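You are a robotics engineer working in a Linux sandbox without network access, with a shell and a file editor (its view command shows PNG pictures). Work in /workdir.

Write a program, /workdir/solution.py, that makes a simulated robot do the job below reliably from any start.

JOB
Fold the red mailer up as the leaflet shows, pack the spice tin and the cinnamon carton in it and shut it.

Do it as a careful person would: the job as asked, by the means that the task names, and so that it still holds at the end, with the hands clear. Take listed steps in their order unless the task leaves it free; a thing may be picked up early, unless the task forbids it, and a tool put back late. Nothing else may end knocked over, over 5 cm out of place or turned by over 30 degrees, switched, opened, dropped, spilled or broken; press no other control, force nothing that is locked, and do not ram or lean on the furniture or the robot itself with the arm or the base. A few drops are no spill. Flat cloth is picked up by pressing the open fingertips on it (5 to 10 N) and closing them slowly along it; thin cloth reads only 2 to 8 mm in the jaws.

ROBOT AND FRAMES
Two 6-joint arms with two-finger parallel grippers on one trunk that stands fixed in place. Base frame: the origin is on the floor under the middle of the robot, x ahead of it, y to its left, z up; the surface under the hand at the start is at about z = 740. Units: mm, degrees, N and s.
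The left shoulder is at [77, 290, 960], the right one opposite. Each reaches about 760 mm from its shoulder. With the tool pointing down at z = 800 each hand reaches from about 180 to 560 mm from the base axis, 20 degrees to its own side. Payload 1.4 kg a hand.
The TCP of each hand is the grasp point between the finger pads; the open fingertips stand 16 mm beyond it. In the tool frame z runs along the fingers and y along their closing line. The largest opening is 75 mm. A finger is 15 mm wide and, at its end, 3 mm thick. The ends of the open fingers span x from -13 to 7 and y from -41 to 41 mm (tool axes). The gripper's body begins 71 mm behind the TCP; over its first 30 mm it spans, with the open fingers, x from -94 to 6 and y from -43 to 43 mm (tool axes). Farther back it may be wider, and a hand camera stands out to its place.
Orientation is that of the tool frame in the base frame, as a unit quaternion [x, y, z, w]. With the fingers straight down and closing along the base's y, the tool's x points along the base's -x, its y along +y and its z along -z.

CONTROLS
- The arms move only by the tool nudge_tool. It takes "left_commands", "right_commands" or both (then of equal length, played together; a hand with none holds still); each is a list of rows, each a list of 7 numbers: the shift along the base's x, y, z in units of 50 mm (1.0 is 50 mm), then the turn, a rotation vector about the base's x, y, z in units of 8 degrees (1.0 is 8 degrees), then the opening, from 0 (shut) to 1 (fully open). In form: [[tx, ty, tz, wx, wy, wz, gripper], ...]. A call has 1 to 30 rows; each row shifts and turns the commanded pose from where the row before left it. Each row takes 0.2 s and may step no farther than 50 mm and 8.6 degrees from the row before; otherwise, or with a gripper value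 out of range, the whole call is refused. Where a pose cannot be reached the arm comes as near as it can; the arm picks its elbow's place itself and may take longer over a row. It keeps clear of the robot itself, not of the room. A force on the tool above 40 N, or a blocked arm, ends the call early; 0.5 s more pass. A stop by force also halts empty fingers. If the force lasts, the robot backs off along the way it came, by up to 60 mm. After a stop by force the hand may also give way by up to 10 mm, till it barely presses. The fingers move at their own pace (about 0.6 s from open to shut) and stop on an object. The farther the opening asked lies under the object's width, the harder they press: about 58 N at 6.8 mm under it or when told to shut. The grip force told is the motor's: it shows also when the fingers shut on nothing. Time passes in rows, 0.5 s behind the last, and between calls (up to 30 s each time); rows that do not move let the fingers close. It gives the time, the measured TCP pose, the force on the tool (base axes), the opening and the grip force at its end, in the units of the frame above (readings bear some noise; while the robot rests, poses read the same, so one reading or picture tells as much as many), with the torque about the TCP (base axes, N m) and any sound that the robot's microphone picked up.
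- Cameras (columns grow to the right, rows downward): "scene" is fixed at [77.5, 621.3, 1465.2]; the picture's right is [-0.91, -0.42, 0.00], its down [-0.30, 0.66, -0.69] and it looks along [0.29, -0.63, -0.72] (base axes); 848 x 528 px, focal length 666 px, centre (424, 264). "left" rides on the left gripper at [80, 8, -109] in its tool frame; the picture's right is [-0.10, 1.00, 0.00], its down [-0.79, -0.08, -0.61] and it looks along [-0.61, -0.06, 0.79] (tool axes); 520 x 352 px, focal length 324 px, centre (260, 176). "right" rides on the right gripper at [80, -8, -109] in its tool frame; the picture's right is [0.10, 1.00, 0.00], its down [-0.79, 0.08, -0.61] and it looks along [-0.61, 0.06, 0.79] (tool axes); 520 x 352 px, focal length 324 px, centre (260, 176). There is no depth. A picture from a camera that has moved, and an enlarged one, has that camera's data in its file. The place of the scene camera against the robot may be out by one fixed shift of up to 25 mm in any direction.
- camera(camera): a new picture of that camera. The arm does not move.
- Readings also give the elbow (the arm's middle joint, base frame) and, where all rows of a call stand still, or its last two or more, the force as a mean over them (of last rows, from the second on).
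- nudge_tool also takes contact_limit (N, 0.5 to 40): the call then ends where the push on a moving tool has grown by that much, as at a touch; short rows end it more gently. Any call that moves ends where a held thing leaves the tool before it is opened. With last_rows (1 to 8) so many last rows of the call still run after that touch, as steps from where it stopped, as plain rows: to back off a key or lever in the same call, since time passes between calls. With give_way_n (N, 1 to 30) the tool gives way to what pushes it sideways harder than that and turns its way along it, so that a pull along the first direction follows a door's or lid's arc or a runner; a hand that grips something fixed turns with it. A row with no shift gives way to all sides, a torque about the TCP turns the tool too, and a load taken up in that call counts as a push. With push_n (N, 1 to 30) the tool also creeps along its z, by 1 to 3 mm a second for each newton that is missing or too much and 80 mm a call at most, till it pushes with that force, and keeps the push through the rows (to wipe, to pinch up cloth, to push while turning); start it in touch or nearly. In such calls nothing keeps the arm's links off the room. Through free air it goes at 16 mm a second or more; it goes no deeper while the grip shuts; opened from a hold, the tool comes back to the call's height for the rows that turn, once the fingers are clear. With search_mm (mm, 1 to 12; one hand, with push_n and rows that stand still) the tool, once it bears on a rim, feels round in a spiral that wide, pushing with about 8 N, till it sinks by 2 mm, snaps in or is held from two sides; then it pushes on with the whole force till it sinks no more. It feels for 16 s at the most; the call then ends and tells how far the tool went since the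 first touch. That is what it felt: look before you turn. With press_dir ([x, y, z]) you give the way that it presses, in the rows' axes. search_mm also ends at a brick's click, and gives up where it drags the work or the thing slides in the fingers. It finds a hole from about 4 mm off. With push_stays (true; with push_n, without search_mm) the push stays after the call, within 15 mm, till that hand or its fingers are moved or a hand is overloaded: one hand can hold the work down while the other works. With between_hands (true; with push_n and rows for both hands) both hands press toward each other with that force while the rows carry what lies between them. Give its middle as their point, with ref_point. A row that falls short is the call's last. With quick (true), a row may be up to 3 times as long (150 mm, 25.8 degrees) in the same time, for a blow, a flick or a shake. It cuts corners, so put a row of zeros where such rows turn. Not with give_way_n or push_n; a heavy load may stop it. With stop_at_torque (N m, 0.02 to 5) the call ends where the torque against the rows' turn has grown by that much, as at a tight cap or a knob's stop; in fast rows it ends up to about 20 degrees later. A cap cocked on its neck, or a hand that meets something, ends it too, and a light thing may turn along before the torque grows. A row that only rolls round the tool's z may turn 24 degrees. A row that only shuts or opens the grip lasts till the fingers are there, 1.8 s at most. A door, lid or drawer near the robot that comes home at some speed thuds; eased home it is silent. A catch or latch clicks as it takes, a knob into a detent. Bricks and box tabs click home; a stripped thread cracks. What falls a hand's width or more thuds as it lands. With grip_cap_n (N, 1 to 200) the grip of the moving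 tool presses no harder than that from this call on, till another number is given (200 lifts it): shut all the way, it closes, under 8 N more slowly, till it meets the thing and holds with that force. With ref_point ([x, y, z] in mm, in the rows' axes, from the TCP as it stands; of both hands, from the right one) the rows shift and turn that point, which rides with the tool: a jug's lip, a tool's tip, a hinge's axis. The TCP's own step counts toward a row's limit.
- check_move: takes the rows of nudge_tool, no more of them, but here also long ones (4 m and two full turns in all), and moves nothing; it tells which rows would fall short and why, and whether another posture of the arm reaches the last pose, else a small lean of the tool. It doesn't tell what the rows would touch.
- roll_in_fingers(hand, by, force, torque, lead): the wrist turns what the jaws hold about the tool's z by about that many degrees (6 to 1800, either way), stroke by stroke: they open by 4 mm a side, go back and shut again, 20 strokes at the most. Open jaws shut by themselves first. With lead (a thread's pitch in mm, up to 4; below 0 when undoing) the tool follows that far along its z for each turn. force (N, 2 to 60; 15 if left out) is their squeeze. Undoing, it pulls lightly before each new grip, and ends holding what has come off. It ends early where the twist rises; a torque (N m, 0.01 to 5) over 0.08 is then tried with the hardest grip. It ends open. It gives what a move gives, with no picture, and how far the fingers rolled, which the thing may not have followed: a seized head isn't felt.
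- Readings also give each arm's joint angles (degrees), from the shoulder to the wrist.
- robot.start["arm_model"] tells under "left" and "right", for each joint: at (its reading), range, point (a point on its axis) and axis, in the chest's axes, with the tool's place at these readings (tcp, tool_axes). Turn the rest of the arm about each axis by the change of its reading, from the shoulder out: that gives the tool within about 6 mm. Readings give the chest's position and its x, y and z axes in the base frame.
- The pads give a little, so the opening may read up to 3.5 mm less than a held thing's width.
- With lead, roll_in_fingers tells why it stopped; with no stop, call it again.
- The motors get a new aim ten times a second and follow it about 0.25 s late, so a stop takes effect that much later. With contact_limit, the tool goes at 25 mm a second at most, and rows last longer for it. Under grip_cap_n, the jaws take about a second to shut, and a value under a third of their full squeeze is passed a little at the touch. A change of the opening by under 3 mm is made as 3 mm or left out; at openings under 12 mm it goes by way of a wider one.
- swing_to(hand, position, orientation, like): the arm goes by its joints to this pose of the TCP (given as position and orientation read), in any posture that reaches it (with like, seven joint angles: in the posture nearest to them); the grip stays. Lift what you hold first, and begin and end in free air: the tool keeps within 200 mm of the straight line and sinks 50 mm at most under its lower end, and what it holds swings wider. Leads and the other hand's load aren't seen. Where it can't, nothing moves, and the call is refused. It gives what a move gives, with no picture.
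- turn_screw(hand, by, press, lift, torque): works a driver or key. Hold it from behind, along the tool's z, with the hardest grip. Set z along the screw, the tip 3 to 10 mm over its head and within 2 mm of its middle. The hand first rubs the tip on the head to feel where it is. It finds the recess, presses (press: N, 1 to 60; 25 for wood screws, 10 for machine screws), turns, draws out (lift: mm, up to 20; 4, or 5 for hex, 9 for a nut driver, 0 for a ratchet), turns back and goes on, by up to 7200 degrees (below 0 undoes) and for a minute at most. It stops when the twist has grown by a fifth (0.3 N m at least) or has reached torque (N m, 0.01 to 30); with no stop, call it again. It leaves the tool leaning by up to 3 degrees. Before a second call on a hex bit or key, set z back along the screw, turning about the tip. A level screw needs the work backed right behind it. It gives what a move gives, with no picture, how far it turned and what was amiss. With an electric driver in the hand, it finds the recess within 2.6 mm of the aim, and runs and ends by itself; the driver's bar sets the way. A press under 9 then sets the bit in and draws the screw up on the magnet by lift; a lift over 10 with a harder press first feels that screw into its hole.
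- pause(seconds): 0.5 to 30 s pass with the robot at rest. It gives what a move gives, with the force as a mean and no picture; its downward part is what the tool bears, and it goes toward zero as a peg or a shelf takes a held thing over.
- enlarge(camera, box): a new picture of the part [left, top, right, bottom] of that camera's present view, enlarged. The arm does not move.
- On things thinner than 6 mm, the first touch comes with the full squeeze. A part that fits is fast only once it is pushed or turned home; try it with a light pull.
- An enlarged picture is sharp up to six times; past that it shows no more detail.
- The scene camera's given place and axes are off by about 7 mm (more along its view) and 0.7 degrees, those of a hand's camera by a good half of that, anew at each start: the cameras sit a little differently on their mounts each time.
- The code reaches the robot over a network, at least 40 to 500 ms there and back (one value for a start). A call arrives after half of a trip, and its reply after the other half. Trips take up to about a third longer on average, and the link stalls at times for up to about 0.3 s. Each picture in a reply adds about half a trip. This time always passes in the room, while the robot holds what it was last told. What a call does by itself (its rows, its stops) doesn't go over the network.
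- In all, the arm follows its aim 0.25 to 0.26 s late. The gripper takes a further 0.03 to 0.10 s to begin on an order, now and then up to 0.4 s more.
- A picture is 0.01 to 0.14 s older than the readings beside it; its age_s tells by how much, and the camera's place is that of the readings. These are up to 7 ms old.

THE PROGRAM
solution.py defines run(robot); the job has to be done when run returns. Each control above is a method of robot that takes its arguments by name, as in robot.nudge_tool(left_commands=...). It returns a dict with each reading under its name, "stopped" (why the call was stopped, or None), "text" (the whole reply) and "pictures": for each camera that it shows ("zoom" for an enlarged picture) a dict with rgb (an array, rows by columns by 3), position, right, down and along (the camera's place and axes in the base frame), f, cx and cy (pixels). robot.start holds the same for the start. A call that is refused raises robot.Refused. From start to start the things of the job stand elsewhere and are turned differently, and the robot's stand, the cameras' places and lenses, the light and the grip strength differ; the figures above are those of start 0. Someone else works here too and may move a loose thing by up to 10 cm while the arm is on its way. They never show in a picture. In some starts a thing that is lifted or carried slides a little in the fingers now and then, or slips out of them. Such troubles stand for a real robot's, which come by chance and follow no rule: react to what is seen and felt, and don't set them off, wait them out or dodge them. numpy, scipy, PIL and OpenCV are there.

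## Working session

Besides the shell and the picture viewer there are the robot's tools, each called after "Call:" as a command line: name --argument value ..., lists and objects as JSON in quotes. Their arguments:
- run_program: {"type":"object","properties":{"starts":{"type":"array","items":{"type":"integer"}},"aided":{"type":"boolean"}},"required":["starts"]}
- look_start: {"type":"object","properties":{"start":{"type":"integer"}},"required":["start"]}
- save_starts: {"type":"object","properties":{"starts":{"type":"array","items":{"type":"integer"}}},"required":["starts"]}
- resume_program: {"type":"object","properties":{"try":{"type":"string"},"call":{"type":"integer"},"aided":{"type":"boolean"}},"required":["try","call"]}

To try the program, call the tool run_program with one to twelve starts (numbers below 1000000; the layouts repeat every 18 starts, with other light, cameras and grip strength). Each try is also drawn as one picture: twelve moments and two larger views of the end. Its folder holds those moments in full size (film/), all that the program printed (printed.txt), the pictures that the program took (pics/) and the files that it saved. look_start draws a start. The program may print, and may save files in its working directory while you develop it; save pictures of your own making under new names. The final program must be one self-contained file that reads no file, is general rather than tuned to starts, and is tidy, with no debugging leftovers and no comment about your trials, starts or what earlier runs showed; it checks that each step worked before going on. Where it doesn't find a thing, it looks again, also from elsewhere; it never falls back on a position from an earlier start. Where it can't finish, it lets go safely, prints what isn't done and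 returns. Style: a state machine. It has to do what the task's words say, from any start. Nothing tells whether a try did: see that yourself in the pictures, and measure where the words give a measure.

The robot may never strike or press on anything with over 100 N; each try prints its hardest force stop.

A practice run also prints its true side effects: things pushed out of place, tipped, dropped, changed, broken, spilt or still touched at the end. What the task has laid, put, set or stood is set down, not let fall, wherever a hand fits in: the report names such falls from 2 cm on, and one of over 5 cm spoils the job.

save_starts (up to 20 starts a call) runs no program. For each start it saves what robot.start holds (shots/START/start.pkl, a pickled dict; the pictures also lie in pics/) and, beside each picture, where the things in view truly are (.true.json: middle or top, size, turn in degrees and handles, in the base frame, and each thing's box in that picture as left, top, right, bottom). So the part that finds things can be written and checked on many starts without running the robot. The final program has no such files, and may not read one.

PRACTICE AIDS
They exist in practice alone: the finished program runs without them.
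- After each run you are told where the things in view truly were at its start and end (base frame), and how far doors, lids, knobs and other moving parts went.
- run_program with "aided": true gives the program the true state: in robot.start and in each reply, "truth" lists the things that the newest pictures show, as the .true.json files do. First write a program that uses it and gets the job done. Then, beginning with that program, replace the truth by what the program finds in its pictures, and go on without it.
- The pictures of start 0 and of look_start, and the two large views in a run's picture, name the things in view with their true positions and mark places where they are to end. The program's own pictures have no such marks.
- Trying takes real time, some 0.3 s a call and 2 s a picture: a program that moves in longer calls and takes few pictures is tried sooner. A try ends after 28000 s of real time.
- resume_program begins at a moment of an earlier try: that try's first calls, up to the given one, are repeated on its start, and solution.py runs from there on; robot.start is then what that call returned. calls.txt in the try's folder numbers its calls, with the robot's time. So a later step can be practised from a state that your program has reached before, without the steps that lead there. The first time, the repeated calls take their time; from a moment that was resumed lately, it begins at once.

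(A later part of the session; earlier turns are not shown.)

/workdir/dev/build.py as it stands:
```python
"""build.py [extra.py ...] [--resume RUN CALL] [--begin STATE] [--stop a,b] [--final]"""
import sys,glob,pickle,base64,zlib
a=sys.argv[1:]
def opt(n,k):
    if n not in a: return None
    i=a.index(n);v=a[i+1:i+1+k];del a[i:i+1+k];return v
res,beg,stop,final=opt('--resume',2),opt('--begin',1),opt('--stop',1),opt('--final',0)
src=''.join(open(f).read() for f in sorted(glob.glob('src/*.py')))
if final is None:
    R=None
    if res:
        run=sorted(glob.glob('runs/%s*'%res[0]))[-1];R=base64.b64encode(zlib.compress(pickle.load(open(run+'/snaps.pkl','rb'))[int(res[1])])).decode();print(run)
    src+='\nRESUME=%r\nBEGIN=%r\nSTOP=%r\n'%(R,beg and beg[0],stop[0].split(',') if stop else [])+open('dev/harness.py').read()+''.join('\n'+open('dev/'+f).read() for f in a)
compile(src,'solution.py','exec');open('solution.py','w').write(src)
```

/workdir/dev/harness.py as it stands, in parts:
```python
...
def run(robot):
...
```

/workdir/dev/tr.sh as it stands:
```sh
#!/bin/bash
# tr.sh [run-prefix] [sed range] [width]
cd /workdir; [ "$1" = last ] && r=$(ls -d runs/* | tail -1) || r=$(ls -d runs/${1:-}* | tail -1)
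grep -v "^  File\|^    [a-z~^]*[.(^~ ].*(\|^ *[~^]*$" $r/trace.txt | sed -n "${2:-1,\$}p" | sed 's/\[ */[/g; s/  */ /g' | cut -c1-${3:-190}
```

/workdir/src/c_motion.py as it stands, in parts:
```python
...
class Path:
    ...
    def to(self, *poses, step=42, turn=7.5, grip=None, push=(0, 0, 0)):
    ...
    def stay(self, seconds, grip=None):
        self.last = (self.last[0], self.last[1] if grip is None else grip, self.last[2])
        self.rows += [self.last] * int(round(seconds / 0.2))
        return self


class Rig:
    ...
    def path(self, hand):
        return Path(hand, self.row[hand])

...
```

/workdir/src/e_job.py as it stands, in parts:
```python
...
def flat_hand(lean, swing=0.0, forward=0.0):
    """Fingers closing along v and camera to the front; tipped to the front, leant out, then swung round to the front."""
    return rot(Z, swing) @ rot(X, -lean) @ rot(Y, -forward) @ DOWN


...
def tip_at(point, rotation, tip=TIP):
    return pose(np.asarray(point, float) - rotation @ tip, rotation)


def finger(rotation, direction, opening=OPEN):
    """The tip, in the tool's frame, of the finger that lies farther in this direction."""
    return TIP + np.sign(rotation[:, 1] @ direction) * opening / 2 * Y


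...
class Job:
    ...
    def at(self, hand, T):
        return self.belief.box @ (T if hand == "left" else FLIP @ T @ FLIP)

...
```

```bash
cd /workdir; cat dev/mock.py dev/cl.py dev/w.py dev/ld.py dev/mont.py dev/mk.py; ls runs shots; dev/tr.sh 033 '1,$' 230
```

```text
"""mock.py start [start ...]: runs solution.py against an ideal kinematic robot and reports tight clearances"""
import sys,os,pickle,json,numpy as np,cv2
sys.dont_write_bytecode=True
G={'__name__':'sol'};exec(compile(open('/workdir/solution.py').read(),'/workdir/solution.py','exec'),G);globals().update({k:v for k,v in G.items() if not k.startswith('__')})
exec(open('/workdir/dev/hand.py').read());G['STIFFNESS']=G['STIFFNESS']*1e6
class Mock:
    class Refused(Exception): pass
    def __init__(s,n):
        s.start=pickle.load(open(f'/workdir/shots/{n}/start.pkl','rb'));s.start.pop('truth',None);s.r={k:v for k,v in s.start.items() if k!='pictures'}
        tr={t['name']:t for c in('scene','left','right') for t in json.load(open(f'/workdir/shots/{n}/pics/000_{c}.true.json'))['things']}
        m=tr['red mailer'];s.B0=pose((*m['centre'][:2],740),rot(Z,m['yaw']+90));s.items={k:[pose(tr[k]['centre'],rot(Z,tr[k]['yaw'])),tr[k]['size']] for k in('spice tin','cinnamon carton')}
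        s.T={h:pose(s.r[h+'_position'],Rotation.from_quat(s.r[h+'_orientation']).as_matrix()) for h in HANDS};s.w={h:75. for h in HANDS}
        s.M={h:inv(s.T[h])@View(h,s.start['pictures'][h]).told for h in HANDS};s.t=0;s.worst={};s.held={};s.pics=0
    def reply(s,**k):
        r=dict(time_s=s.t,stopped=None,text='',pictures={})
        for h in HANDS: r.update({h+'_position':s.T[h][:3,3].tolist(),h+'_orientation':Rotation.from_matrix(s.T[h][:3,:3]).as_quat().tolist(),h+'_gripper_width':max(s.w[h],s.items[s.held[h][0]][1][1]-1 if h in s.held else 0),h+'_wrist_force':[0,0,0],h+'_finger_force':0})
        return {**r,**k}
    def note(s,what,d):
        f=sys._getframe();names=[]
        while f: 
            if f.f_code.co_filename.endswith('solution.py'): names.append(f.f_code.co_name)
            f=f.f_back
        names=[n for n in names if n not in('f','call','run','step','traced','work')]
        k=('/'.join(names[::-1]),what)
        if d<s.worst.get(k,(1e9,))[0]: s.worst[k]=(d,G['DEV'].n+1)
    def nudge_tool(s,**kw):
        n=max(len(kw.get(h+'_commands',[])) for h in HANDS);assert 1<=n<=30;g=G['DEV'].job.rig
        for i in range(n):
            for h in HANDS:
                if h+'_commands' in kw:
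                    c=np.array(kw[h+'_commands'][i]);assert np.linalg.norm(c[:3])<=1 and np.linalg.norm(c[3:6])*8<=8.6 and 0<=c[6]<=1
                    s.T[h]=pose(s.T[h][:3,3]+50*c[:3],rot(c[3:6],8)@s.T[h][:3,:3]);s.w[h]=75*c[6]
                    if s.w[h]>60: s.held.pop(h,None)
                    elif h not in s.held and s.w[h]<40:
                        for k,(T,sz) in s.items.items():
                            if np.linalg.norm(T[:3,3]-s.T[h][:3,3])<30: s.held[h]=(k,inv(s.T[h])@T)
                    if h in s.held: s.items[s.held[h][0]][0]=s.T[h]@s.held[h][1]
            P={h:hand_points(h,s.T[h],s.w[h]) for h in HANDS}
            for h in HANDS:
                if h+'_commands' not in kw: continue
                p,far=P[h];s.note(h+' reach',arm_posture(h,s.T[h])[0]*4)
                s.note(h+' table',p[far,2].min()-740)
                s.note(h+' plate',box_dist(p,vec(20,0,855),vec(130,445,22)).min())
                s.note(h+' leaflet',np.where(abs(p[:,1])<330,(np.vstack(np.concatenate(folded_slabs(s.B0,{}),1))[:,0].max()+15+np.minimum(p[:,2]-740,300)*.55-p[:,0])*.87,999).min())
                if g.belief.place.any() and g.belief.angles['back']>60:
                    Ps=panel_poses(g.belief.angles);d=1e9
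                    for nm in('lid','tuck','left wing','right wing'):
                        q=apply(inv(g.belief.box@Ps[nm]),p);ol=PANELS[nm][3];q=q[(abs(q[:,2])<25)&(q[:,:2]>ol.min(0)-20).all(1)&(q[:,:2]<ol.max(0)+20).all(1)]
                        if len(q):
                            e=np.array([-cv2.pointPolygonTest(np.float32(ol),(float(a),float(b)),True) for a,b in q[:,:2]]);d=min(d,np.hypot(np.maximum(e,0),q[:,2]-1.4).min())
                    s.note(h+' lid',d)
                for k,(T,sz) in s.items.items():
                    if h not in s.held: s.note(h+' '+k,box_dist(apply(inv(T),p[far]),0,np.array(sz)/2).min())
            s.note('hands',cKDTree(P['left'][0]).query(P['right'][0])[0].min())
        s.t+=.2*n+.7;return s.reply()
    def pause(s,seconds): s.t+=seconds+.2;return s.reply()
    def enlarge(s,camera,box): return s.reply()
    def camera(s,camera):
        s.t+=.4;s.pics+=1;p=dict(s.start['pictures'][camera]);b=G['DEV'].job.belief
        if camera!='scene':
            C=s.T[camera]@s.M[camera];p.update(position=C[:3,3],right=C[:3,0],down=C[:3,1],along=C[:3,2])
        v=View(camera,p);b.aim_view(v);im=np.zeros_like(p['rgb']);im[:]=(140,175,145)
        for k,(T,sz) in s.items.items():
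            for f,col in((1,(205,160,40) if 'tin' in k else(25,80,45)),(.75,(225,220,205))):
                im[v.silhouette([apply(T,[(a*sz[0]/2*f,c*sz[1]/2*f,z) for a in(-1,1) for c in(-1,1) for z in((-10,10) if f==1 else(10,))])])>0]=col
        im[v.silhouette(folded_slabs(b.box if b.place.any() else s.B0,b.angles))>0]=(150,45,42)
        p['rgb']=cv2.GaussianBlur(im,(0,0),.7);return s.reply(pictures={camera:p})
D=os.environ.get('MOCKDIR','/tmp/mock');os.makedirs(D,exist_ok=True);os.chdir(D);allw={}
for n in sys.argv[1:]:
    m=Mock(n);print('start',n,end=' ');G['run'](m);print(f'{m.t:.0f}s {G["DEV"].n} calls {m.pics} pics')
    for k,(d,c) in m.worst.items():
        if d<(25 if k[1]=='hands' else 12): allw.setdefault(k,[]).append(f'{n}:{d:.0f}@{c}')
for k,v in allw.items(): print(*k,' '.join(v[:9]))
exec(open('/workdir/dev/w.py').read());exec(open('/workdir/dev/hand.py').read())
import itertools
np.set_printoptions(precision=0,suppress=True,linewidth=200)
def dense(h,w):
    P=[]
    for sg in(1,-1):
        for z in np.r_[np.arange(16,-71,-5.),-54,-71]:
            s=[np.interp(-z,[-f[0] for f in FSEC],[f[i] for f in FSEC]) for i in(1,2,3)]
            P.append(boxpts(np.linspace(s[0],s[1],2+int((s[1]-s[0])/9)),[sg*w/2,sg*(w/2+s[2])],[z]))
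    cy=8*SIGN[h];L=np.linspace
    return np.vstack(P+[boxpts(L(-94,6,9),L(-43,43,8),[-71,-86,-101]),cyl([-44,0],30,L(-101,-195,8)),boxpts([70,84,98],[cy-12,cy+12],[-103,-117,-131]),boxpts(L(-20,80,8),[cy-7,cy+7],[-114,-126])])
def poly_dist(q,ol):
    a,b=ol,np.roll(ol,-1,0);d=b-a;r=q[:,None,:]-a;t=np.clip((r*d).sum(2)/(d*d).sum(1),0,1);e=np.linalg.norm(r-t[...,None]*d,axis=2).min(1)
    cr=((a[:,1]>q[:,None,1])!=(b[:,1]>q[:,None,1]))&(q[:,None,0]<a[:,0]+(q[:,None,1]-a[:,1])*d[:,0]/(d[:,1]+1e-12))
    return np.where(cr.sum(1)%2==1,0,e)
def panel_clear(p,angles,names):
    Ps=panel_poses(angles);out=[]
    for nm in names:
        q=apply(inv(Ps[nm]),p);out.append(np.hypot(poly_dist(q[:,:2],PANELS[nm][3]),q[:,2]-1.4).min()-1.4)
    return min(out)
BOX=lambda x=395,y=0,hd=0:pose((x,y,740),rot(Z,hd))
def pts(T,w=0,skip=0,h='left'):
    p=dense('left',w);p=apply(T,p[p[:,2]<=16-skip])
    a=apply(inv(BOX()),np.vstack(arm_parts('left',BOX()@T)));p=np.vstack([p,a])
    return p if h=='left' else p*(1,-1,1)
def rm(T,xs=(385,415)): return min(room('left',BOX(x)@T) for x in xs)
def hands(p,q): return cKDTree(p).query(q)[0].min()
LIDS=('lid','tuck','left wing','right wing')
import sys,glob;sys.dont_write_bytecode=True
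G={'__name__':'sol'};exec(compile(''.join(open(f).read() for f in sorted(glob.glob('/workdir/src/*.py'))),'src','exec'),G);globals().update({k:v for k,v in G.items() if not k.startswith('__')})
def lim(T):
    r,_,_,a=arm_posture('left',T);m=np.minimum(a-JOINT_LOW,JOINT_HIGH-a)
    return '%4.0f%s'%(r,'R' if r<m.min()-1e-6 else 'abcdef'[m.argmin()])
def table(name,R,z,ys=(-50,50,150,250,350),xs=range(280,621,40)):
    print(name,'z',z,' x:',list(xs))
    for y in ys: print('  y%4d'%y,*[lim(tip_at((x,y,740+z),R)) for x in xs])
exec(open('/workdir/dev/w.py').read())
import json,pickle,glob
from PIL import Image
def load_view(png):
    j=json.load(open(png[:-4]+'.json'));cam=png[:-4].split('_')[-1]
    j=j.get('camera_data',j);p=dict(j);p['rgb']=np.array(Image.open(png).convert('RGB'))
    return View(cam,p)
def load_belief(run,n):
    d=pickle.loads(pickle.load(open(glob.glob(f'/workdir/runs/{run}*')[0]+'/snaps.pkl','rb'))[n]);b=Belief.__new__(Belief);b.__dict__.update(d['belief']);return b,d
import sys,glob,cv2,numpy as np,os
def mont(files,cols=3,w=630,out='pics/m.png',gain=1.0,labels=None):
    ims=[]
    for i,f in enumerate(files):
        im=cv2.imread(f) if isinstance(f,str) else f
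        h=int(w*528/848)
        s=min(w/im.shape[1],h/im.shape[0]);im=cv2.resize(im,None,fx=s,fy=s,interpolation=cv2.INTER_AREA if s<1 else cv2.INTER_CUBIC)
        im=np.clip(im*gain,0,255).astype(np.uint8)
        c=np.zeros((h,w,3),np.uint8);c[:im.shape[0],:im.shape[1]]=im[:h,:w]
        t=labels[i] if labels else (os.path.basename(f)[:-4] if isinstance(f,str) else str(i))
        cv2.putText(c,t,(4,16),0,0.5,(0,0,0),3);cv2.putText(c,t,(4,16),0,0.5,(0,255,255),1)
        ims.append(c)
    while len(ims)%cols: ims.append(ims[0]*0)
    cv2.imwrite(out,np.vstack([np.hstack(ims[i:i+cols]) for i in range(0,len(ims),cols)]))
if __name__=='__main__':
    run=sorted(glob.glob('runs/%s*'%sys.argv[1]))[-1] if sys.argv[1]!='last' else sorted(glob.glob('runs/*'))[-1]
    pat=sys.argv[2] if len(sys.argv)>2 else '*'
    fs=[f for f in sorted(glob.glob(f'{run}/pics/*{pat}*.png')) if not os.path.basename(f).startswith('000')]
    sl=sys.argv[3] if len(sys.argv)>3 else ':'
    fs=eval(f'fs[{sl}]') if ':' in sl else [fs[int(i)] for i in sl.split(',')]
    cols=int(sys.argv[4]) if len(sys.argv)>4 else 3
    w=int(sys.argv[5]) if len(sys.argv)>5 else 520
    mont(fs,cols,w,gain=float(sys.argv[6]) if len(sys.argv)>6 else 1.0);print(run,len(fs))
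"""mk.py file1 file2 ... [--resume RUN CALL]: builds solution.py"""
import sys,glob,pickle,numpy as np
a=sys.argv[1:];res=None
if '--resume' in a:
    i=a.index('--resume');run=sorted(glob.glob('runs/%s*'%a[i+1]))[-1];n=int(a[i+2]);a=a[:i]
    L=pickle.load(open(run+'/log.pkl','rb'))
    x=L[n-1];tr={}
    for y in L[:n]:
        t=y.get('truth',[])
        for k in (t.values() if isinstance(t,dict) else t): tr[k['name'].replace('red mailer ','')]=k
    st=x.get('state',x)
    res=dict(cmd={h:T.tolist() for h,T in x['cmd'].items()},g=x.get('g') or {h:st[h+'_gripper_width']/75 for h in x['cmd']},truth=tr,n=n,run=run,state={k:v for k,v in st.items() if k not in('cmd','truth','text')})
    print(run,n,st['time_s'])
open('solution.py','w').write('RESUME=%r\n'%res+'\n'.join(open('dev/'+f).read() for f in a))
runs:
002_start0
003_start4
004_start4
005_start4
006_start4
007_start4
008_start4
009_start4
010_start4
011_start4
012_start4
013_start4
014_start0
014_start3
014_start4
014_start8
015_start0
015_start7
016_start0
016_start15
017_start0
017_start15
018_start0
019_start0
020_start0
021_start11
021_start3
022_start0
022_start13
023_start0
023_start13
024_start0
025_start0
026_start0
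027_start0
028_start0
029_start0
030_start0
031_start0
032_start0
033_start0

shots:
0
1
10
11
12
13
14
15
16
17
2
3
4
5
6
7
8
9
--- exp @99
100 239.0 exp l:[-22 95 30] lag[0 0 2] F[0 0 -3] w40 [404 0 741 1 t0] BW=56 FW=91 LBE=-2 LFE=90 LIW=110 LLW=20 LOW=90 LWT=69 RBE=82 RFE=86 RLW=-7
101 242.3 exp l:[-21 95 32] lag[-1 0 0] F[2 -1 1] w9 [404 0 742 1 t0] BW=56 FW=91 LBE=-2 LFE=90 LIW=110 LLW=20 LOW=90 LWT=70 RBE=82 RFE=86 RLW=-7
102 244.1 exp l:[-22 95 31] lag[0 1 1] F[-4 6 12] w10 [404 0 741 1 t0] BW=56 FW=91 LBE=-2 LFE=90 LIW=106 LLW=20 LOW=90 LWT=74 RBE=82 RFE=86 RLW=-7
103 245.8 exp l:[-22 96 31] lag[0 1 2] F[-2 7 13] w13 <heard:click, click> [404 0 741 1 t0] BW=56 FW=91 LBE=-2 LFE=90 LIW=97 LLW=20 LOW=90 LWT=83 RBE=82 RFE=86 RLW=-7
104 247.4 exp l:[-22 97 31] lag[0 2 3] F[-2 7 12] w17 [404 0 741 1 t0] BW=56 FW=91 LBE=-2 LFE=90 LIW=91 LLW=20 LOW=90 LWT=90 RBE=82 RFE=86 RLW=-7
105 249.2 exp l:[-22 98 31] lag[0 2 4] F[-1 7 12] w19 [404 0 741 1 t0] BW=56 FW=91 LBE=-2 LFE=90 LIW=89 LLW=20 LOW=90 LWT=92 RBE=82 RFE=86 RLW=-7
106 250.7 exp l:[-30 97 17] lag[8 2 18] F[2 1 5] w44 [404 0 742 1 t0] BW=56 FW=91 LBE=-2 LFE=90 LIW=89 LLW=20 LOW=90 LWT=90 RBE=82 RFE=86 RLW=-7
107 252.8 exp l:[-21 104 111] lag[-1 -3 -1] F[0 -1 0] w45 [403 1 741 1 t0] BW=56 FW=91 LBE=-2 LFE=90 LIW=89 LLW=20 LOW=90 LWT=90 RBE=82 RFE=86 RLW=-7
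108 257.4 exp l:[-2 94 69] lag[2 -2 0] F[0 0 7] w0 [403 1 741 1 t0] BW=56 FW=91 LBE=-2 LFE=90 LIW=89 LLW=20 LOW=90 LWT=90 RBE=82 RFE=86 RLW=-7
109 258.9 exp l:[-2 94 68] lag[2 -2 1] F[-2 0 17] w0 [403 1 741 1 t0] BW=56 FW=91 LBE=-2 LFE=90 LIW=89 LLW=20 LOW=90 LWT=90 RBE=82 RFE=86 RLW=-7
110 260.5 exp l:[-5 95 66] lag[5 -3 3] F[-1 0 25] w0 [403 1 741 1 t0] BW=56 FW=91 LBE=-2 LFE=90 LIW=89 LLW=20 LOW=90 LWT=90 RBE=82 RFE=86 RLW=-7
111 262.8 exp l:[-1 92 119] lag[1 0 0] F[-3 2 -3] w0 [403 1 741 1 t0] BW=56 FW=91 LBE=-2 LFE=90 LIW=89 LLW=20 LOW=90 LWT=90 RBE=82 RFE=86 RLW=-7
--- end @111
```

View /workdir/start0/pics/000_scene.png

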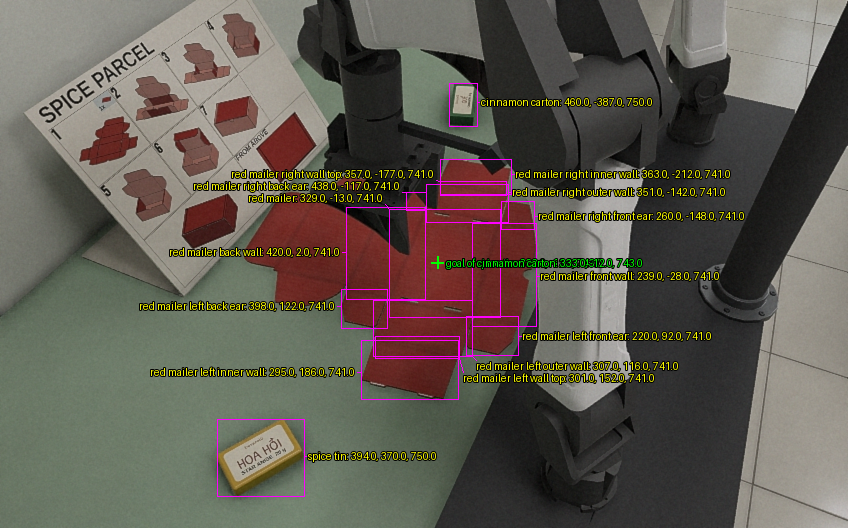

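```bash
cd /workdir; dev/tr.sh 028 '1,$' 200; echo; dev/tr.sh 029 '1,$' 200; ls runs/029_start0; sed -n '/^def exp/,$p' runs/029_start0/solution.py 2>/dev/null
```

```text
--- right_ears @58
 59 142.0 fold_ears r:[-34 -67 29] lag[5 -1 1] F[3 -1 -2] w0 [403 1 742 0 t0] BW=75 FW=89 LLW=20 RFE=148 RLW=-7
 60 146.7 pause [403 1 742 -1 t0] BW=75 FW=89 LLW=20 RFE=149 RLW=-7
 61 148.5 fold_ears r:[-8 -183 55] lag[-2 -2 0] F[-1 1 -3] w0 [403 1 742 -1 t0] BW=75 FW=89 LLW=20 RFE=86 RLW=-7
 62 152.6 fold_ears r:[50 -67 36] lag[-7 -1 -6] F[-1 -2 0] w0 [403 1 741 -1 t0] BW=61 FW=89 LLW=20 RBE=142 RFE=86 RLW=-7
 63 157.4 pause [403 1 741 -1 t0] BW=61 FW=89 LLW=20 RBE=143 RFE=86 RLW=-7
 64 159.1 fold_ears r:[10 -185 54] lag[0 0 1] F[0 1 -3] w0 [403 1 742 -1 t0] BW=61 FW=89 LLW=20 RBE=83 RFE=86 RLW=-7
 65 163.1 fold_ears r:[-40 -175 162] lag[0 0 3] F[5 2 1] w75 [403 1 742 -1 t0] BW=61 FW=89 LLW=20 RBE=83 RFE=86 RLW=-7
 66 0.0 camera right 
 fit 0.46/61 [394.3 -9.1 1.5] f=100 b=72 lw=22 rfe=76 rbe=46
--- left_ears @66
 67 168.8 hold_front r:[-55 -60 25] lag[-3 2 1] F[0 -1 21] w2 [404 2 742 0 t0] BW=61 FW=90 LLW=20 RBE=82 RFE=86 RLW=-7
 68 171.8 release_front l:[-58 65 104] lag[-4 0 2] F[-2 1 -1] w40 [404 2 741 0 t0] BW=61 FW=90 LLW=20 RBE=82 RFE=86 RLW=-7
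 69 178.0 fold_ears l:[-32 68 29] lag[3 0 1] F[2 2 0] w0 [403 2 741 1 t0] BW=61 FW=90 LFE=160 LLW=20 RBE=82 RFE=86 RLW=-7
 70 182.7 pause [403 2 741 1 t0] BW=61 FW=90 LFE=160 LLW=20 RBE=82 RFE=86 RLW=-7
 71 184.5 fold_ears l:[-6 184 52] lag[-4 1 3] F[0 -2 -2] w0 [403 2 741 1 t0] BW=61 FW=90 LFE=93 LLW=20 RBE=82 RFE=86 RLW=-7
 72 188.7 fold_ears l:[55 68 38] lag[-11 0 -8] F[-1 1 2] w0 [403 1 741 0 t0] BW=58 FW=90 LFE=93 LLW=20 RBE=82 RFE=86 RLW=-7
 73 193.4 pause [403 1 741 0 t0] BW=58 FW=90 LFE=93 LLW=20 RBE=82 RFE=86 RLW=-7
 74 195.3 fold_ears l:[12 186 57] lag[-2 -1 -2] F[0 1 -2] w0 [403 1 741 0 t0] BW=58 FW=90 LFE=93 LLW=20 RBE=82 RFE=86 RLW=-7
 75 199.4 fold_ears l:[-39 176 165] lag[-1 -1 0] F[4 -3 0] w74 [403 1 741 0 t0] BW=58 FW=90 LFE=93 LLW=20 RBE=82 RFE=86 RLW=-7
 76 0.0 camera left 
 fit 0.77/77 [400.6 -4.4 0.3] f=100 b=72 lfe=76 lw=22 rfe=76 rbe=47
--- left_wall @76
 77 204.3 roll_wall l:[-22 245 13] lag[0 -1 -1] F[-2 -1 2] w0 r:[-59 -71 31] lag[-4 2 0] F[3 0 2] w2 [401 1 757 2 t9] BW=59 FW=90 LFE=93 LLW=20 RBE=82 RFE=86 RLW=-7 ROW=9
 78 205.9 roll_wall l:[-23 206 10] lag[1 -3 2] F[1 3 1] w0 [401 1 757 2 t9] BW=59 FW=90 LFE=93 LLW=20 RBE=82 RFE=86 RLW=-7 ROW=9
 79 208.3 roll_wall r:[-60 -68 25] lag[-3 4 1] F[1 -1 19] w2 [401 1 741 2 t0] BW=59 FW=91 LBE=-5 LFE=93 LIW=8 LLW=20 LOW=12 LWT=8 RBE=82 RFE=86 RLW=-7
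 80 210.6 roll_wall l:[-22 171 76] lag[0 2 -2] F[3 3 -2] w0 [402 1 741 1 t0] BW=59 FW=91 LBE=-6 LFE=93 LIW=7 LLW=20 LOW=42 LWT=8 RBE=82 RFE=86 RLW=-7
 81 212.8 roll_wall l:[-24 110 85] lag[2 3 -2] F[5 1 -3] w58 [402 1 741 1 t0] BW=59 FW=91 LBE=-3 LFE=93 LIW=6 LLW=20 LOW=90 LWT=7 RBE=82 RFE=86 RLW=-7
 82 214.7 roll_wall l:[-25 83 71] lag[3 1 3] F[1 3 5] w58 [402 1 741 1 t0] BW=59 FW=91 LBE=-3 LFE=93 LIW=13 LLW=20 LOW=90 LWT=36 RBE=82 RFE=86 RLW=-7
 83 217.0 roll_wall l:[-26 81 45] lag[4 -5 11] F[-2 1 1] w52 [402 1 741 1 t0] BW=56 FW=91 LBE=-2 LFE=93 LIW=10 LLW=20 LOW=90 LWT=94 RBE=82 RFE=86 RLW=-7
 84 218.7 roll_wall l:[-26 81 38] lag[4 -2 3] F[-3 2 4] w43 [402 1 741 1 t0] BW=56 FW=91 LBE=-2 LFE=93 LIW=25 LLW=20 LOW=90 LWT=100 RBE=82 RFE=86 RLW=-7
 85 220.8 roll_wall l:[-25 86 32] lag[3 0 -1] F[-2 2 3] w28 [402 1 741 1 t0] BW=56 FW=91 LBE=-2 LFE=93 LIW=52 LLW=20 LOW=90 LWT=99 RBE=82 RFE=86 RLW=-7
Traceback (most recent call last):
AttributeError: Can't get local object 'run.<locals>.traced'
--- end @85

--- exp @85
 86 0.0 enlarge scene 
 87 0.0 camera left 
 88 223.3 exp l:[-21 85 24] lag[-1 1 -4] F[-3 3 3] w28 [402 1 741 1 t0] BW=56 FW=91 LBE=-2 LFE=93 LIW=57 LLW=20 LOW=90 LWT=99 RBE=82 RFE=86 RLW=-7
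 89 225.1 exp l:[-21 88 24] lag[-1 2 -6] F[-3 6 4] w23 [402 1 741 1 t0] BW=56 FW=91 LBE=-2 LFE=92 LIW=64 LLW=20 LOW=89 LWT=97 RBE=82 RFE=86 RLW=-7
 90 227.1 exp l:[-21 89 24] lag[-1 4 -6] F[0 4 5] w20 [402 1 741 1 t0] BW=56 FW=91 LBE=-2 LFE=92 LIW=79 LLW=20 LOW=90 LWT=86 RBE=82 RFE=86 RLW=-7
 91 0.0 enlarge scene 
 92 0.0 camera left 
 93 229.8 exp l:[-21 95 24] lag[-1 0 -6] F[2 -1 5] w8 [402 1 742 1 t0] BW=56 FW=91 LBE=-2 LFE=90 LIW=112 LLW=20 LOW=90 LWT=68 RBE=82 RFE=86 RLW=-7
 94 231.5 exp l:[-18 94 27] lag[-4 2 -8] F[-5 10 5] w10 [404 0 743 0 t1] BW=56 FW=91 LBE=-2 LFE=90 LIW=107 LLW=20 LOW=90 LWT=74 RBE=82 RFE=86 RLW=-7
 95 233.9 exp l:[-18 96 25] lag[-4 0 -7] F[2 -9 6] w10 [404 0 742 0 t1] BW=56 FW=91 LBE=-2 LFE=90 LIW=116 LLW=20 LOW=90 LWT=64 RBE=82 RFE=86 RLW=-7
 96 235.6 exp l:[-18 95 24] lag[-4 1 -6] F[-2 4 4] w8 [404 0 742 1 t0] BW=56 FW=91 LBE=-2 LFE=90 LIW=111 LLW=20 LOW=90 LWT=69 RBE=82 RFE=86 RLW=-7
 97 0.0 enlarge scene 
 98 0.0 camera left 
 99 237.9 exp l:[-19 94 21] lag[-3 2 -3] F[0 0 1] w40 [404 0 741 1 t0] BW=56 FW=91 LBE=-2 LFE=90 LIW=110 LLW=20 LOW=90 LWT=69 RBE=82 RFE=86 RLW=-7
--- end @99
calls.txt
film
film.png
pics
printed.txt
snaps.pkl
solution.py
trace.txt
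def exp(self):
    rig=self.rig;hand='left';u=-22
    def jaws(v, z, lean, opening):
        rotation = flat_hand(lean, 0, np.interp(lean, (0, 50), (20, 10)))
        return self.at(hand, tip_at((u, v, z), rotation, finger(rotation, -Y, opening)))
    shot(P=(0,80,40),half=80);shot(hand)
    rig.run(rig.path(hand).to(jaws(72,20,3,28),step=4,turn=3).stay(.4))
    rig.run(rig.path(hand).to(jaws(80,18,0,20),step=4,turn=3,grip=20).stay(.6))
    rig.run(rig.path(hand).to(jaws(86,18,0,14),step=4,turn=3,grip=14).stay(.6))
    shot(P=(0,80,40),half=80);shot(hand)
    rig.run(rig.path(hand).to(jaws(91,18,0,9),step=4,turn=3,grip=0).stay(1.0))
    for dz,lean in((0,-8),(0,8),(0,0)):
        rig.run(rig.path(hand).to(jaws(91,18+dz,lean,9),step=4,turn=3).stay(.4))
    shot(P=(0,80,40),half=80);shot(hand)
    rig.run(rig.path(hand).stay(.6,grip=40))
Job.exp=exp
```

```bash
cd /workdir; for r in 030 031 032; do echo "== $r"; sed -n '/^def exp/,$p' runs/${r}_start0/solution.py | tail -n +6; dev/tr.sh $r '1,$' 200 | grep -v camera | grep -v enlarge | sed 's/BW=.*LIW/LIW/; s/LLW=20//; s/RBE.*//'; done
```

```text
== 030
    rig.run(self.press(hand,T,8))
    for n in(14,20,26,32):
        rig.run(self.go(hand,T,push=down(n)).stay(.4))
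    rig.run(self.rise(hand,50))
    rig.run(self.go(hand,tip_at((-10,90,100),edge_hand(-10,10)),grip=OPEN));shot(hand);shot(P=(0,80,40),half=80)
Job.exp=exp
--- exp @99
100 239.4 exp l:[-20 95 109] lag[-2 0 -1] F[-1 0 -3] w40 [404 0 741 1 t0] LIW=109  LOW=90 LWT=69 
101 242.8 exp l:[-6 92 102] lag[-4 -2 -2] F[-4 7 1] w75 <the left forearm leant on something, up to 7 N:> [404 0 741 1 t0] LIW=109  LOW=90 LWT=69 
103 246.0 exp l:[0 95 70] lag[0 0 -2] F[-4 2 9] w0 [404 0 741 1 t0] LIW=109  LOW=90 LWT=70 
104 247.6 exp l:[-1 95 69] lag[1 0 -1] F[1 0 16] w0 [404 1 741 1 t0] LIW=109  LOW=90 LWT=70 
105 249.1 exp l:[-1 95 68] lag[1 0 0] F[-2 1 20] w0 [404 1 741 1 t0] LIW=109  LOW=90 LWT=70 
106 250.7 exp l:[-4 97 64] lag[4 -2 4] F[-2 0 25] w0 [404 1 741 1 t0] LIW=109  LOW=90 LWT=70 
107 252.2 exp l:[-5 97 62] lag[5 -2 6] F[-2 -1 32] w0 [404 1 741 1 t0] LIW=108  LOW=90 LWT=70 
108 255.1 exp l:[2 95 117] lag[-2 0 1] F[3 -3 -1] w0 [404 1 741 1 t0] LIW=109  LOW=90 LWT=70 
109 256.4 exp l:[-6 91 104] lag[-4 -1 -4] F[-4 8 0] w75 [404 1 742 1 t0] LIW=109  LOW=90 LWT=70 
--- end @111
== 031
    rig.run(rig.path(hand).to(jaws(72,22,3,28),step=4,turn=3).stay(.4))
    rig.run(rig.path(hand).to(jaws(80,22,0,20),step=4,turn=3,grip=20).stay(.4))
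    rig.run(rig.path(hand).to(jaws(86,22,0,14),step=4,turn=3,grip=14).stay(.4))
    rig.run(rig.path(hand).to(jaws(91,22,0,9),step=4,turn=3,grip=0).stay(1.0))
    DEV.log(rig.reading['text'].replace('\n',' | '))
    rig.run(rig.path(hand).stay(.6,grip=30))
    rig.run(rig.path(hand).to(jaws(80,45,0,40),step=10,grip=40).stay(.4))
    for n in(4,10):
        rig.run(rig.path(hand).to(jaws(90,45,0,40),step=4,push=self.towards(hand,vec(0,n,0))).stay(.4))
        rig.run(rig.path(hand).to(jaws(90,25,0,40),step=4,push=self.towards(hand,vec(0,n,-n))).stay(.4))
        rig.run(rig.path(hand).to(jaws(80,45,0,40),step=10).stay(.4))
    rig.run(self.rise(hand,90))
    T=tip_at((0,92,69),edge_hand(0,5))
    rig.run(self.press(hand,T,8))
    for n in(16,24,32):
        rig.run(self.go(hand,T,push=down(n)).stay(.4))
    rig.run(self.rise(hand,50))
    DEV.enlarge(camera='scene',box=[330,170,450,250])
Job.exp=exp
--- exp @85
 86 222.5 exp l:[-22 86 26] lag[0 0 -5] F[-3 2 3] w28 [402 1 741 1 t0] LIW=56  LOW=90 LWT=99 
 87 224.1 exp l:[-22 88 26] lag[0 2 -4] F[-2 5 4] w23 [402 1 741 1 t0] LIW=63  LOW=90 LWT=98 
 88 225.4 exp l:[-22 90 26] lag[0 3 -4] F[1 2 5] w20 [402 1 741 1 t0] LIW=78  LOW=90 LWT=86 
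 89 227.4 exp l:[-22 91 26] lag[0 5 -4] F[2 1 3] w17 [402 1 741 1 t0] LIW=88  LOW=90 LWT=80 
time_s: 227.4 | left_position: [379.1, 89.7, 781.0] | left_orientation: [0.004, 0.985, 0.0, 0.173] | left_wrist_force: [1.7, 0.7, 2.7] | left_mean force: [0.99, 0.74, 2.7] | left_ft_torque: [-0.78, 0.
 90 228.9 exp l:[-20 91 25] lag[-2 5 -3] F[1 -1 0] w30 [402 1 741 1 t0] LIW=78  LOW=89 LWT=83 
 91 230.7 exp l:[-19 93 46] lag[-3 7 -1] F[1 -2 -1] w40 [402 1 741 1 t0] LIW=64  LOW=87 LWT=76 
 92 232.4 exp l:[-19 104 45] lag[-3 6 0] F[2 -5 -1] w41 [402 1 741 1 t0] LIW=86  LOW=88 LWT=71 
 93 234.8 exp l:[-18 105 26] lag[-4 5 -1] F[0 -3 5] w41 [402 1 741 1 t0] LIW=86  LOW=89 LWT=82 
 94 236.5 exp l:[-20 93 46] lag[-2 7 -1] F[0 0 -2] w40 [402 1 741 1 t0] LIW=64  LOW=87 LWT=75 
 95 238.2 exp l:[-21 113 42] lag[-1 -3 3] F[1 -10 -1] w41 [402 2 741 1 t0] LIW=93  LOW=89 LWT=77 
 96 240.6 exp l:[-20 109 19] lag[-2 1 6] F[0 -6 8] w41 [402 2 741 1 t0] LIW=93  LOW=89 LWT=77 
 97 242.5 exp l:[-21 94 45] lag[-1 6 0] F[1 -1 -2] w40 [401 3 741 2 t0] LIW=69  LOW=87 LWT=72 
 98 244.1 exp l:[-19 96 133] lag[-3 4 2] F[0 1 -2] w40 [401 3 741 2 t0] LIW=54  LOW=58 LWT=57 
 99 248.9 exp l:[0 89 70] lag[0 3 -1] F[-2 3 8] w0 [401 3 741 2 t0] LIW=60  LOW=56 LWT=58 
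100 250.4 exp l:[0 90 68] lag[0 2 1] F[0 0 16] w0 [401 3 741 2 t0] LIW=68  LOW=57 LWT=50 
101 251.9 exp l:[-1 89 67] lag[1 3 2] F[-1 0 23] w0 [401 3 741 2 t0] LIW=74  LOW=58 LWT=44 
102 253.5 exp l:[-4 91 61] lag[4 1 8] F[1 -2 27] w0 [401 3 741 2 t0] LIW=77  LOW=59 LWT=41 
103 256.5 exp l:[0 90 121] lag[0 2 -2] F[-3 3 -2] w0 [401 3 741 2 t0] LIW=54  LOW=58 LWT=53 
--- end @104
== 032
    rig.run(rig.path(hand).to(jaws(92,12,0,9),step=4))
    for cap in(5,9,14,20,30,200,5):
        rig.run(rig.path(hand).stay(1.6,grip=0),grip_cap_n=cap);DEV.log(str(rig.reading['left_finger_force']))
    rig.run(rig.path(hand).stay(.6,grip=30),grip_cap_n=200)
    rig.run(self.rise(hand,95))
    T=tip_at((0,92,69),edge_hand(0,5))
    rig.run(self.press(hand,T,8))
    for n in(16,24,32):
        rig.run(self.go(hand,T,push=down(n)).stay(.4))
    rig.run(self.rise(hand,50))
Job.exp=exp
--- exp @99
100 239.0 exp l:[-20 94 13] lag[-2 2 -1] F[0 0 1] w40 [404 0 741 1 t0] LIW=110  LOW=90 LWT=69 
101 243.5 exp l:[-21 95 11] lag[-1 1 1] F[1 1 2] w9 [404 0 741 1 t0] LIW=110  LOW=90 LWT=70 
22.1
102 245.9 exp l:[-21 95 11] lag[-1 1 1] F[0 0 1] w9 [404 1 741 1 t0] LIW=110  LOW=90 LWT=70 
22.1
103 248.3 exp l:[-21 95 11] lag[-1 1 1] F[0 0 2] w9 [404 1 741 1 t0] LIW=110  LOW=90 LWT=70 
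22.2
104 250.6 exp l:[-21 95 11] lag[-1 1 1] F[-1 0 3] w9 [404 1 741 1 t0] LIW=110  LOW=90 LWT=70 
22.2
105 253.0 exp l:[-21 95 11] lag[-1 1 1] F[0 0 2] w9 [404 1 741 1 t0] LIW=110  LOW=90 LWT=70 
28.2
106 255.3 exp l:[-21 95 11] lag[-1 1 1] F[-1 1 2] w8 [404 1 741 1 t0] LIW=110  LOW=90 LWT=70 
58.1
107 257.7 exp l:[-21 95 11] lag[-1 1 1] F[0 1 2] w9 [404 1 741 1 t0] LIW=110  LOW=90 LWT=70 
6.9
108 259.3 exp l:[-21 95 11] lag[-1 1 1] F[0 1 1] w30 [404 1 741 1 t0] LIW=108  LOW=90 LWT=70 
109 260.8 exp l:[-17 95 106] lag[-5 2 1] F[2 -1 -2] w30 [404 1 741 1 t0] LIW=108  LOW=90 LWT=70 
110 265.6 exp l:[-2 92 71] lag[2 0 -2] F[-3 2 8] w0 [404 1 741 1 t0] LIW=107  LOW=90 LWT=70 
111 267.1 exp l:[-3 92 70] lag[3 0 -1] F[-1 0 15] w0 [404 1 741 1 t0] LIW=107  LOW=90 LWT=70 
112 268.7 exp l:[-3 92 69] lag[3 0 0] F[-2 1 24] w0 [404 1 741 1 t0] LIW=106  LOW=90 LWT=71 
113 270.3 exp l:[-6 95 63] lag[6 -3 6] F[1 -2 29] w0 [404 1 741 1 t0] LIW=106  LOW=90 LWT=71 
114 273.0 exp l:[0 90 119] lag[0 2 0] F[0 -1 -2] w0 [404 1 741 1 t0] LIW=107  LOW=90 LWT=70 
--- end @114
```

```bash
cd /workdir; cat > dev/x4.py <<'EOF'
def exp(self):
    rig=self.rig;hand='left';u=-22
    def jaws(v, z, lean, opening):
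        rotation = flat_hand(lean, 0, np.interp(lean, (0, 50), (20, 10)))
        return self.at(hand, tip_at((u, v, z), rotation, finger(rotation, -Y, opening)))
    rig.run(rig.path(hand).to(jaws(72,22,3,28),step=4,turn=3).stay(.4))
    rig.run(rig.path(hand).to(jaws(80,22,0,20),step=4,turn=3,grip=20).stay(.4))
    rig.run(rig.path(hand).to(jaws(86,22,0,14),step=4,turn=3,grip=14).stay(.4))
    rig.run(rig.path(hand).to(jaws(91,22,0,9),step=4,turn=3,grip=0).stay(1.0))
    for lean in (5,10,15):
        rig.run(rig.path(hand).to(jaws(91,24+lean/3,lean,9),step=4,turn=3).stay(.6))
    rig.run(rig.path(hand).to(jaws(91,24,0,9),step=4,turn=3).stay(.6))
Job.exp=exp
EOF
python3 dev/build.py x4.py --resume 028 85 --begin exp
```

```text
runs/028_start0
```

Call:
resume_program --try "028_start0" --call 85 --aided true

```text
start 0: the program ran to its end; ended at 235 s after 8 calls; force stops 0; side effects: parcel front is still touched; parcel left side is still touched; parcel left inner is still touched; picture: runs/034_start0/film.png
truly, at the start (base frame, mm): red mailer middle [329.0, -13.0, 741.0], turned -80.0 degrees; spice tin middle [394.0, 370.0, 750.0], turned -121.0 degrees; red mailer inside top [333.0, -12.0, 743.0], turned -80.0 degrees; cinnamon carton middle [460.0, -387.0, 750.0], turned -71.0 degrees; red mailer left outer wall middle [307.0, 116.0, 741.0], turned to -0.0 degrees (shut 90.0, open 0.0); red mailer left wall top middle [301.0, 152.0, 741.0], turned to 0.0 degrees (shut 90.0, open 0.0); red mailer left inner wall middle [295.0, 186.0, 741.0], turned to 0.0 degrees (shut 90.0, open 0.0); red mailer left back ear middle [398.0, 122.0, 741.0], turned to 0.0 degrees (shut 90.0, open 0.0); red mailer left front ear middle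 [220.0, 92.0, 741.0], turned to -0.0 degrees (shut 90.0, open 0.0); red mailer right outer wall middle [351.0, -142.0, 741.0], turned to -0.0 degrees (shut 90.0, open 0.0); red mailer right front ear middle [260.0, -148.0, 741.0], turned to -0.0 degrees (shut 90.0, open 0.0); red mailer right wall top middle [357.0, -177.0, 741.0], turned to 0.0 degrees (shut 90.0, open 0.0); red mailer right inner wall middle [363.0, -212.0, 741.0], turned to 0.0 degrees (shut 90.0, open 0.0); red mailer front wall middle [239.0, -28.0, 741.0], turned to 0.0 degrees (shut 90.0, open 0.0); red mailer back wall middle [420.0, 2.0, 741.0], turned to -0.0 degrees (shut 90.0, open 0.0); red mailer right back ear middle [438.0, -117.0, 741.0], turned to 0.0 degrees (shut 90.0, open 0.0)
truly, at the end (base frame, mm): red mailer middle [402.0, 5.0, 742.0], turned -89.0 degrees; spice tin middle [394.0, 370.0, 750.0], turned -121.0 degrees; red mailer left front ear middle [368.0, 100.0, 772.0], turned to 89.8 degrees (shut 90.0, open 0.0); red mailer left inner wall middle [400.0, 97.0, 777.0], turned to 105.6 degrees (shut 90.0, open 0.0); red mailer left outer wall middle [400.0, 104.0, 775.0], turned to 90.3 degrees (shut 90.0, open 0.0); red mailer left wall top middle [400.0, 100.0, 808.0], turned to 74.7 degrees (shut 90.0, open 0.0); red mailer right front ear middle [371.0, -92.0, 772.0], turned to 85.8 degrees (shut 90.0, open 0.0); red mailer front wall middle [343.0, 4.0, 774.0], turned to 91.2 degrees (shut 90.0, open 0.0); red mailer right outer wall middle [404.0, -126.0, 742.0], turned to 0.7 degrees (shut 90.0, open 0.0); red mailer left back ear middle [477.0, 128.0, 768.0], turned to -2.4 degrees (shut 90.0, open 0.0); red mailer right back ear middle [458.0, -92.0, 782.0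], turned to 82.4 degrees (shut 90.0, open 0.0); red mailer right wall top middle [405.0, -161.0, 743.0], turned to -0.4 degrees (shut 90.0, open 0.0); red mailer back wall middle [479.0, 7.0, 769.0], turned to 56.2 degrees (shut 90.0, open 0.0); red mailer right inner wall middle [405.0, -197.0, 743.0], turned to 0.6 degrees (shut 90.0, open 0.0); red mailer left lid wing middle [520.0, 117.0, 849.0], turned to 20.4 degrees (shut 90.0, open 0.0); red mailer lid middle [528.0, 7.0, 844.0], turned to 0.2 degrees (shut 90.0, open 0.0)
truly, parts that move: red mailer left outer wall turns from 90 (shut) to 0 (open) degrees: -0 at the start, -0 to 90.4 on the way, 90.3 at the end; red mailer left wall top turns from 90 (shut) to 0 (open) degrees: 0 at the start, 0 to 99.3 on the way, 74.7 at the end; red mailer left inner wall turns from 90 (shut) to 0 (open) degrees: 0 at the start, 0 to 115.7 on the way, 105.6 at the end; red mailer left back ear turns from 90 (shut) to 0 (open) degrees: 0 at the start, -2.5 to 0 on the way, -2.4 at the end; red mailer left front ear turns from 90 (shut) to 0 (open) degrees: -0 at the start, -0 to 93 on the way, 89.8 at the end; red mailer right outer wall turns from 90 (shut) to 0 (open) degrees: -0 at the start, -0 to 0.7 on the way, 0.7 at the end; red mailer right front ear turns from 90 (shut) to 0 (open) degrees: -0 at the start, -0 to 85.8 on the way, 85.8 at the end; red mailer right wall top turns from 90 (shut) to 0 (open) degrees: 0 at the start, -0.4 to 0 on the way, -0.4 at the end
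```

```bash
cd /workdir; dev/tr.sh last '1,$' 200 | sed 's/BW=.*LIW/LIW/; s/LLW=20//; s/RBE.*//'
```

```text
--- exp @85
 86 222.5 exp l:[-22 86 26] lag[0 0 -5] F[-2 2 3] w28 [402 1 741 1 t0] LIW=56  LOW=90 LWT=99 
 87 224.1 exp l:[-22 88 26] lag[0 2 -4] F[-2 5 4] w23 [402 1 742 1 t0] LIW=63  LOW=90 LWT=98 
 88 225.4 exp l:[-22 89 26] lag[0 4 -4] F[1 2 5] w20 [402 1 741 1 t0] LIW=76  LOW=90 LWT=88 
 89 227.4 exp l:[-22 90 27] lag[0 5 -5] F[1 1 3] w18 [402 1 741 1 t0] LIW=86  LOW=90 LWT=82 
 90 229.1 exp l:[-21 96 28] lag[-1 0 -2] F[2 -5 2] w10 [402 1 742 1 t0] LIW=109  LOW=90 LWT=70 
 91 230.9 exp l:[-22 99 27] lag[0 -4 -1] F[2 -9 1] w10 [402 4 742 1 t0] LIW=112  LOW=90 LWT=67 
 92 232.6 exp l:[-21 99 28] lag[-1 -4 0] F[0 -10 2] w13 [402 5 741 1 t0] LIW=116  LOW=90 LWT=59 
 93 235.2 exp l:[-22 99 27] lag[0 -4 -3] F[-2 4 2] w9 [402 5 742 1 t0] LIW=106  LOW=90 LWT=75 
--- end @93
```

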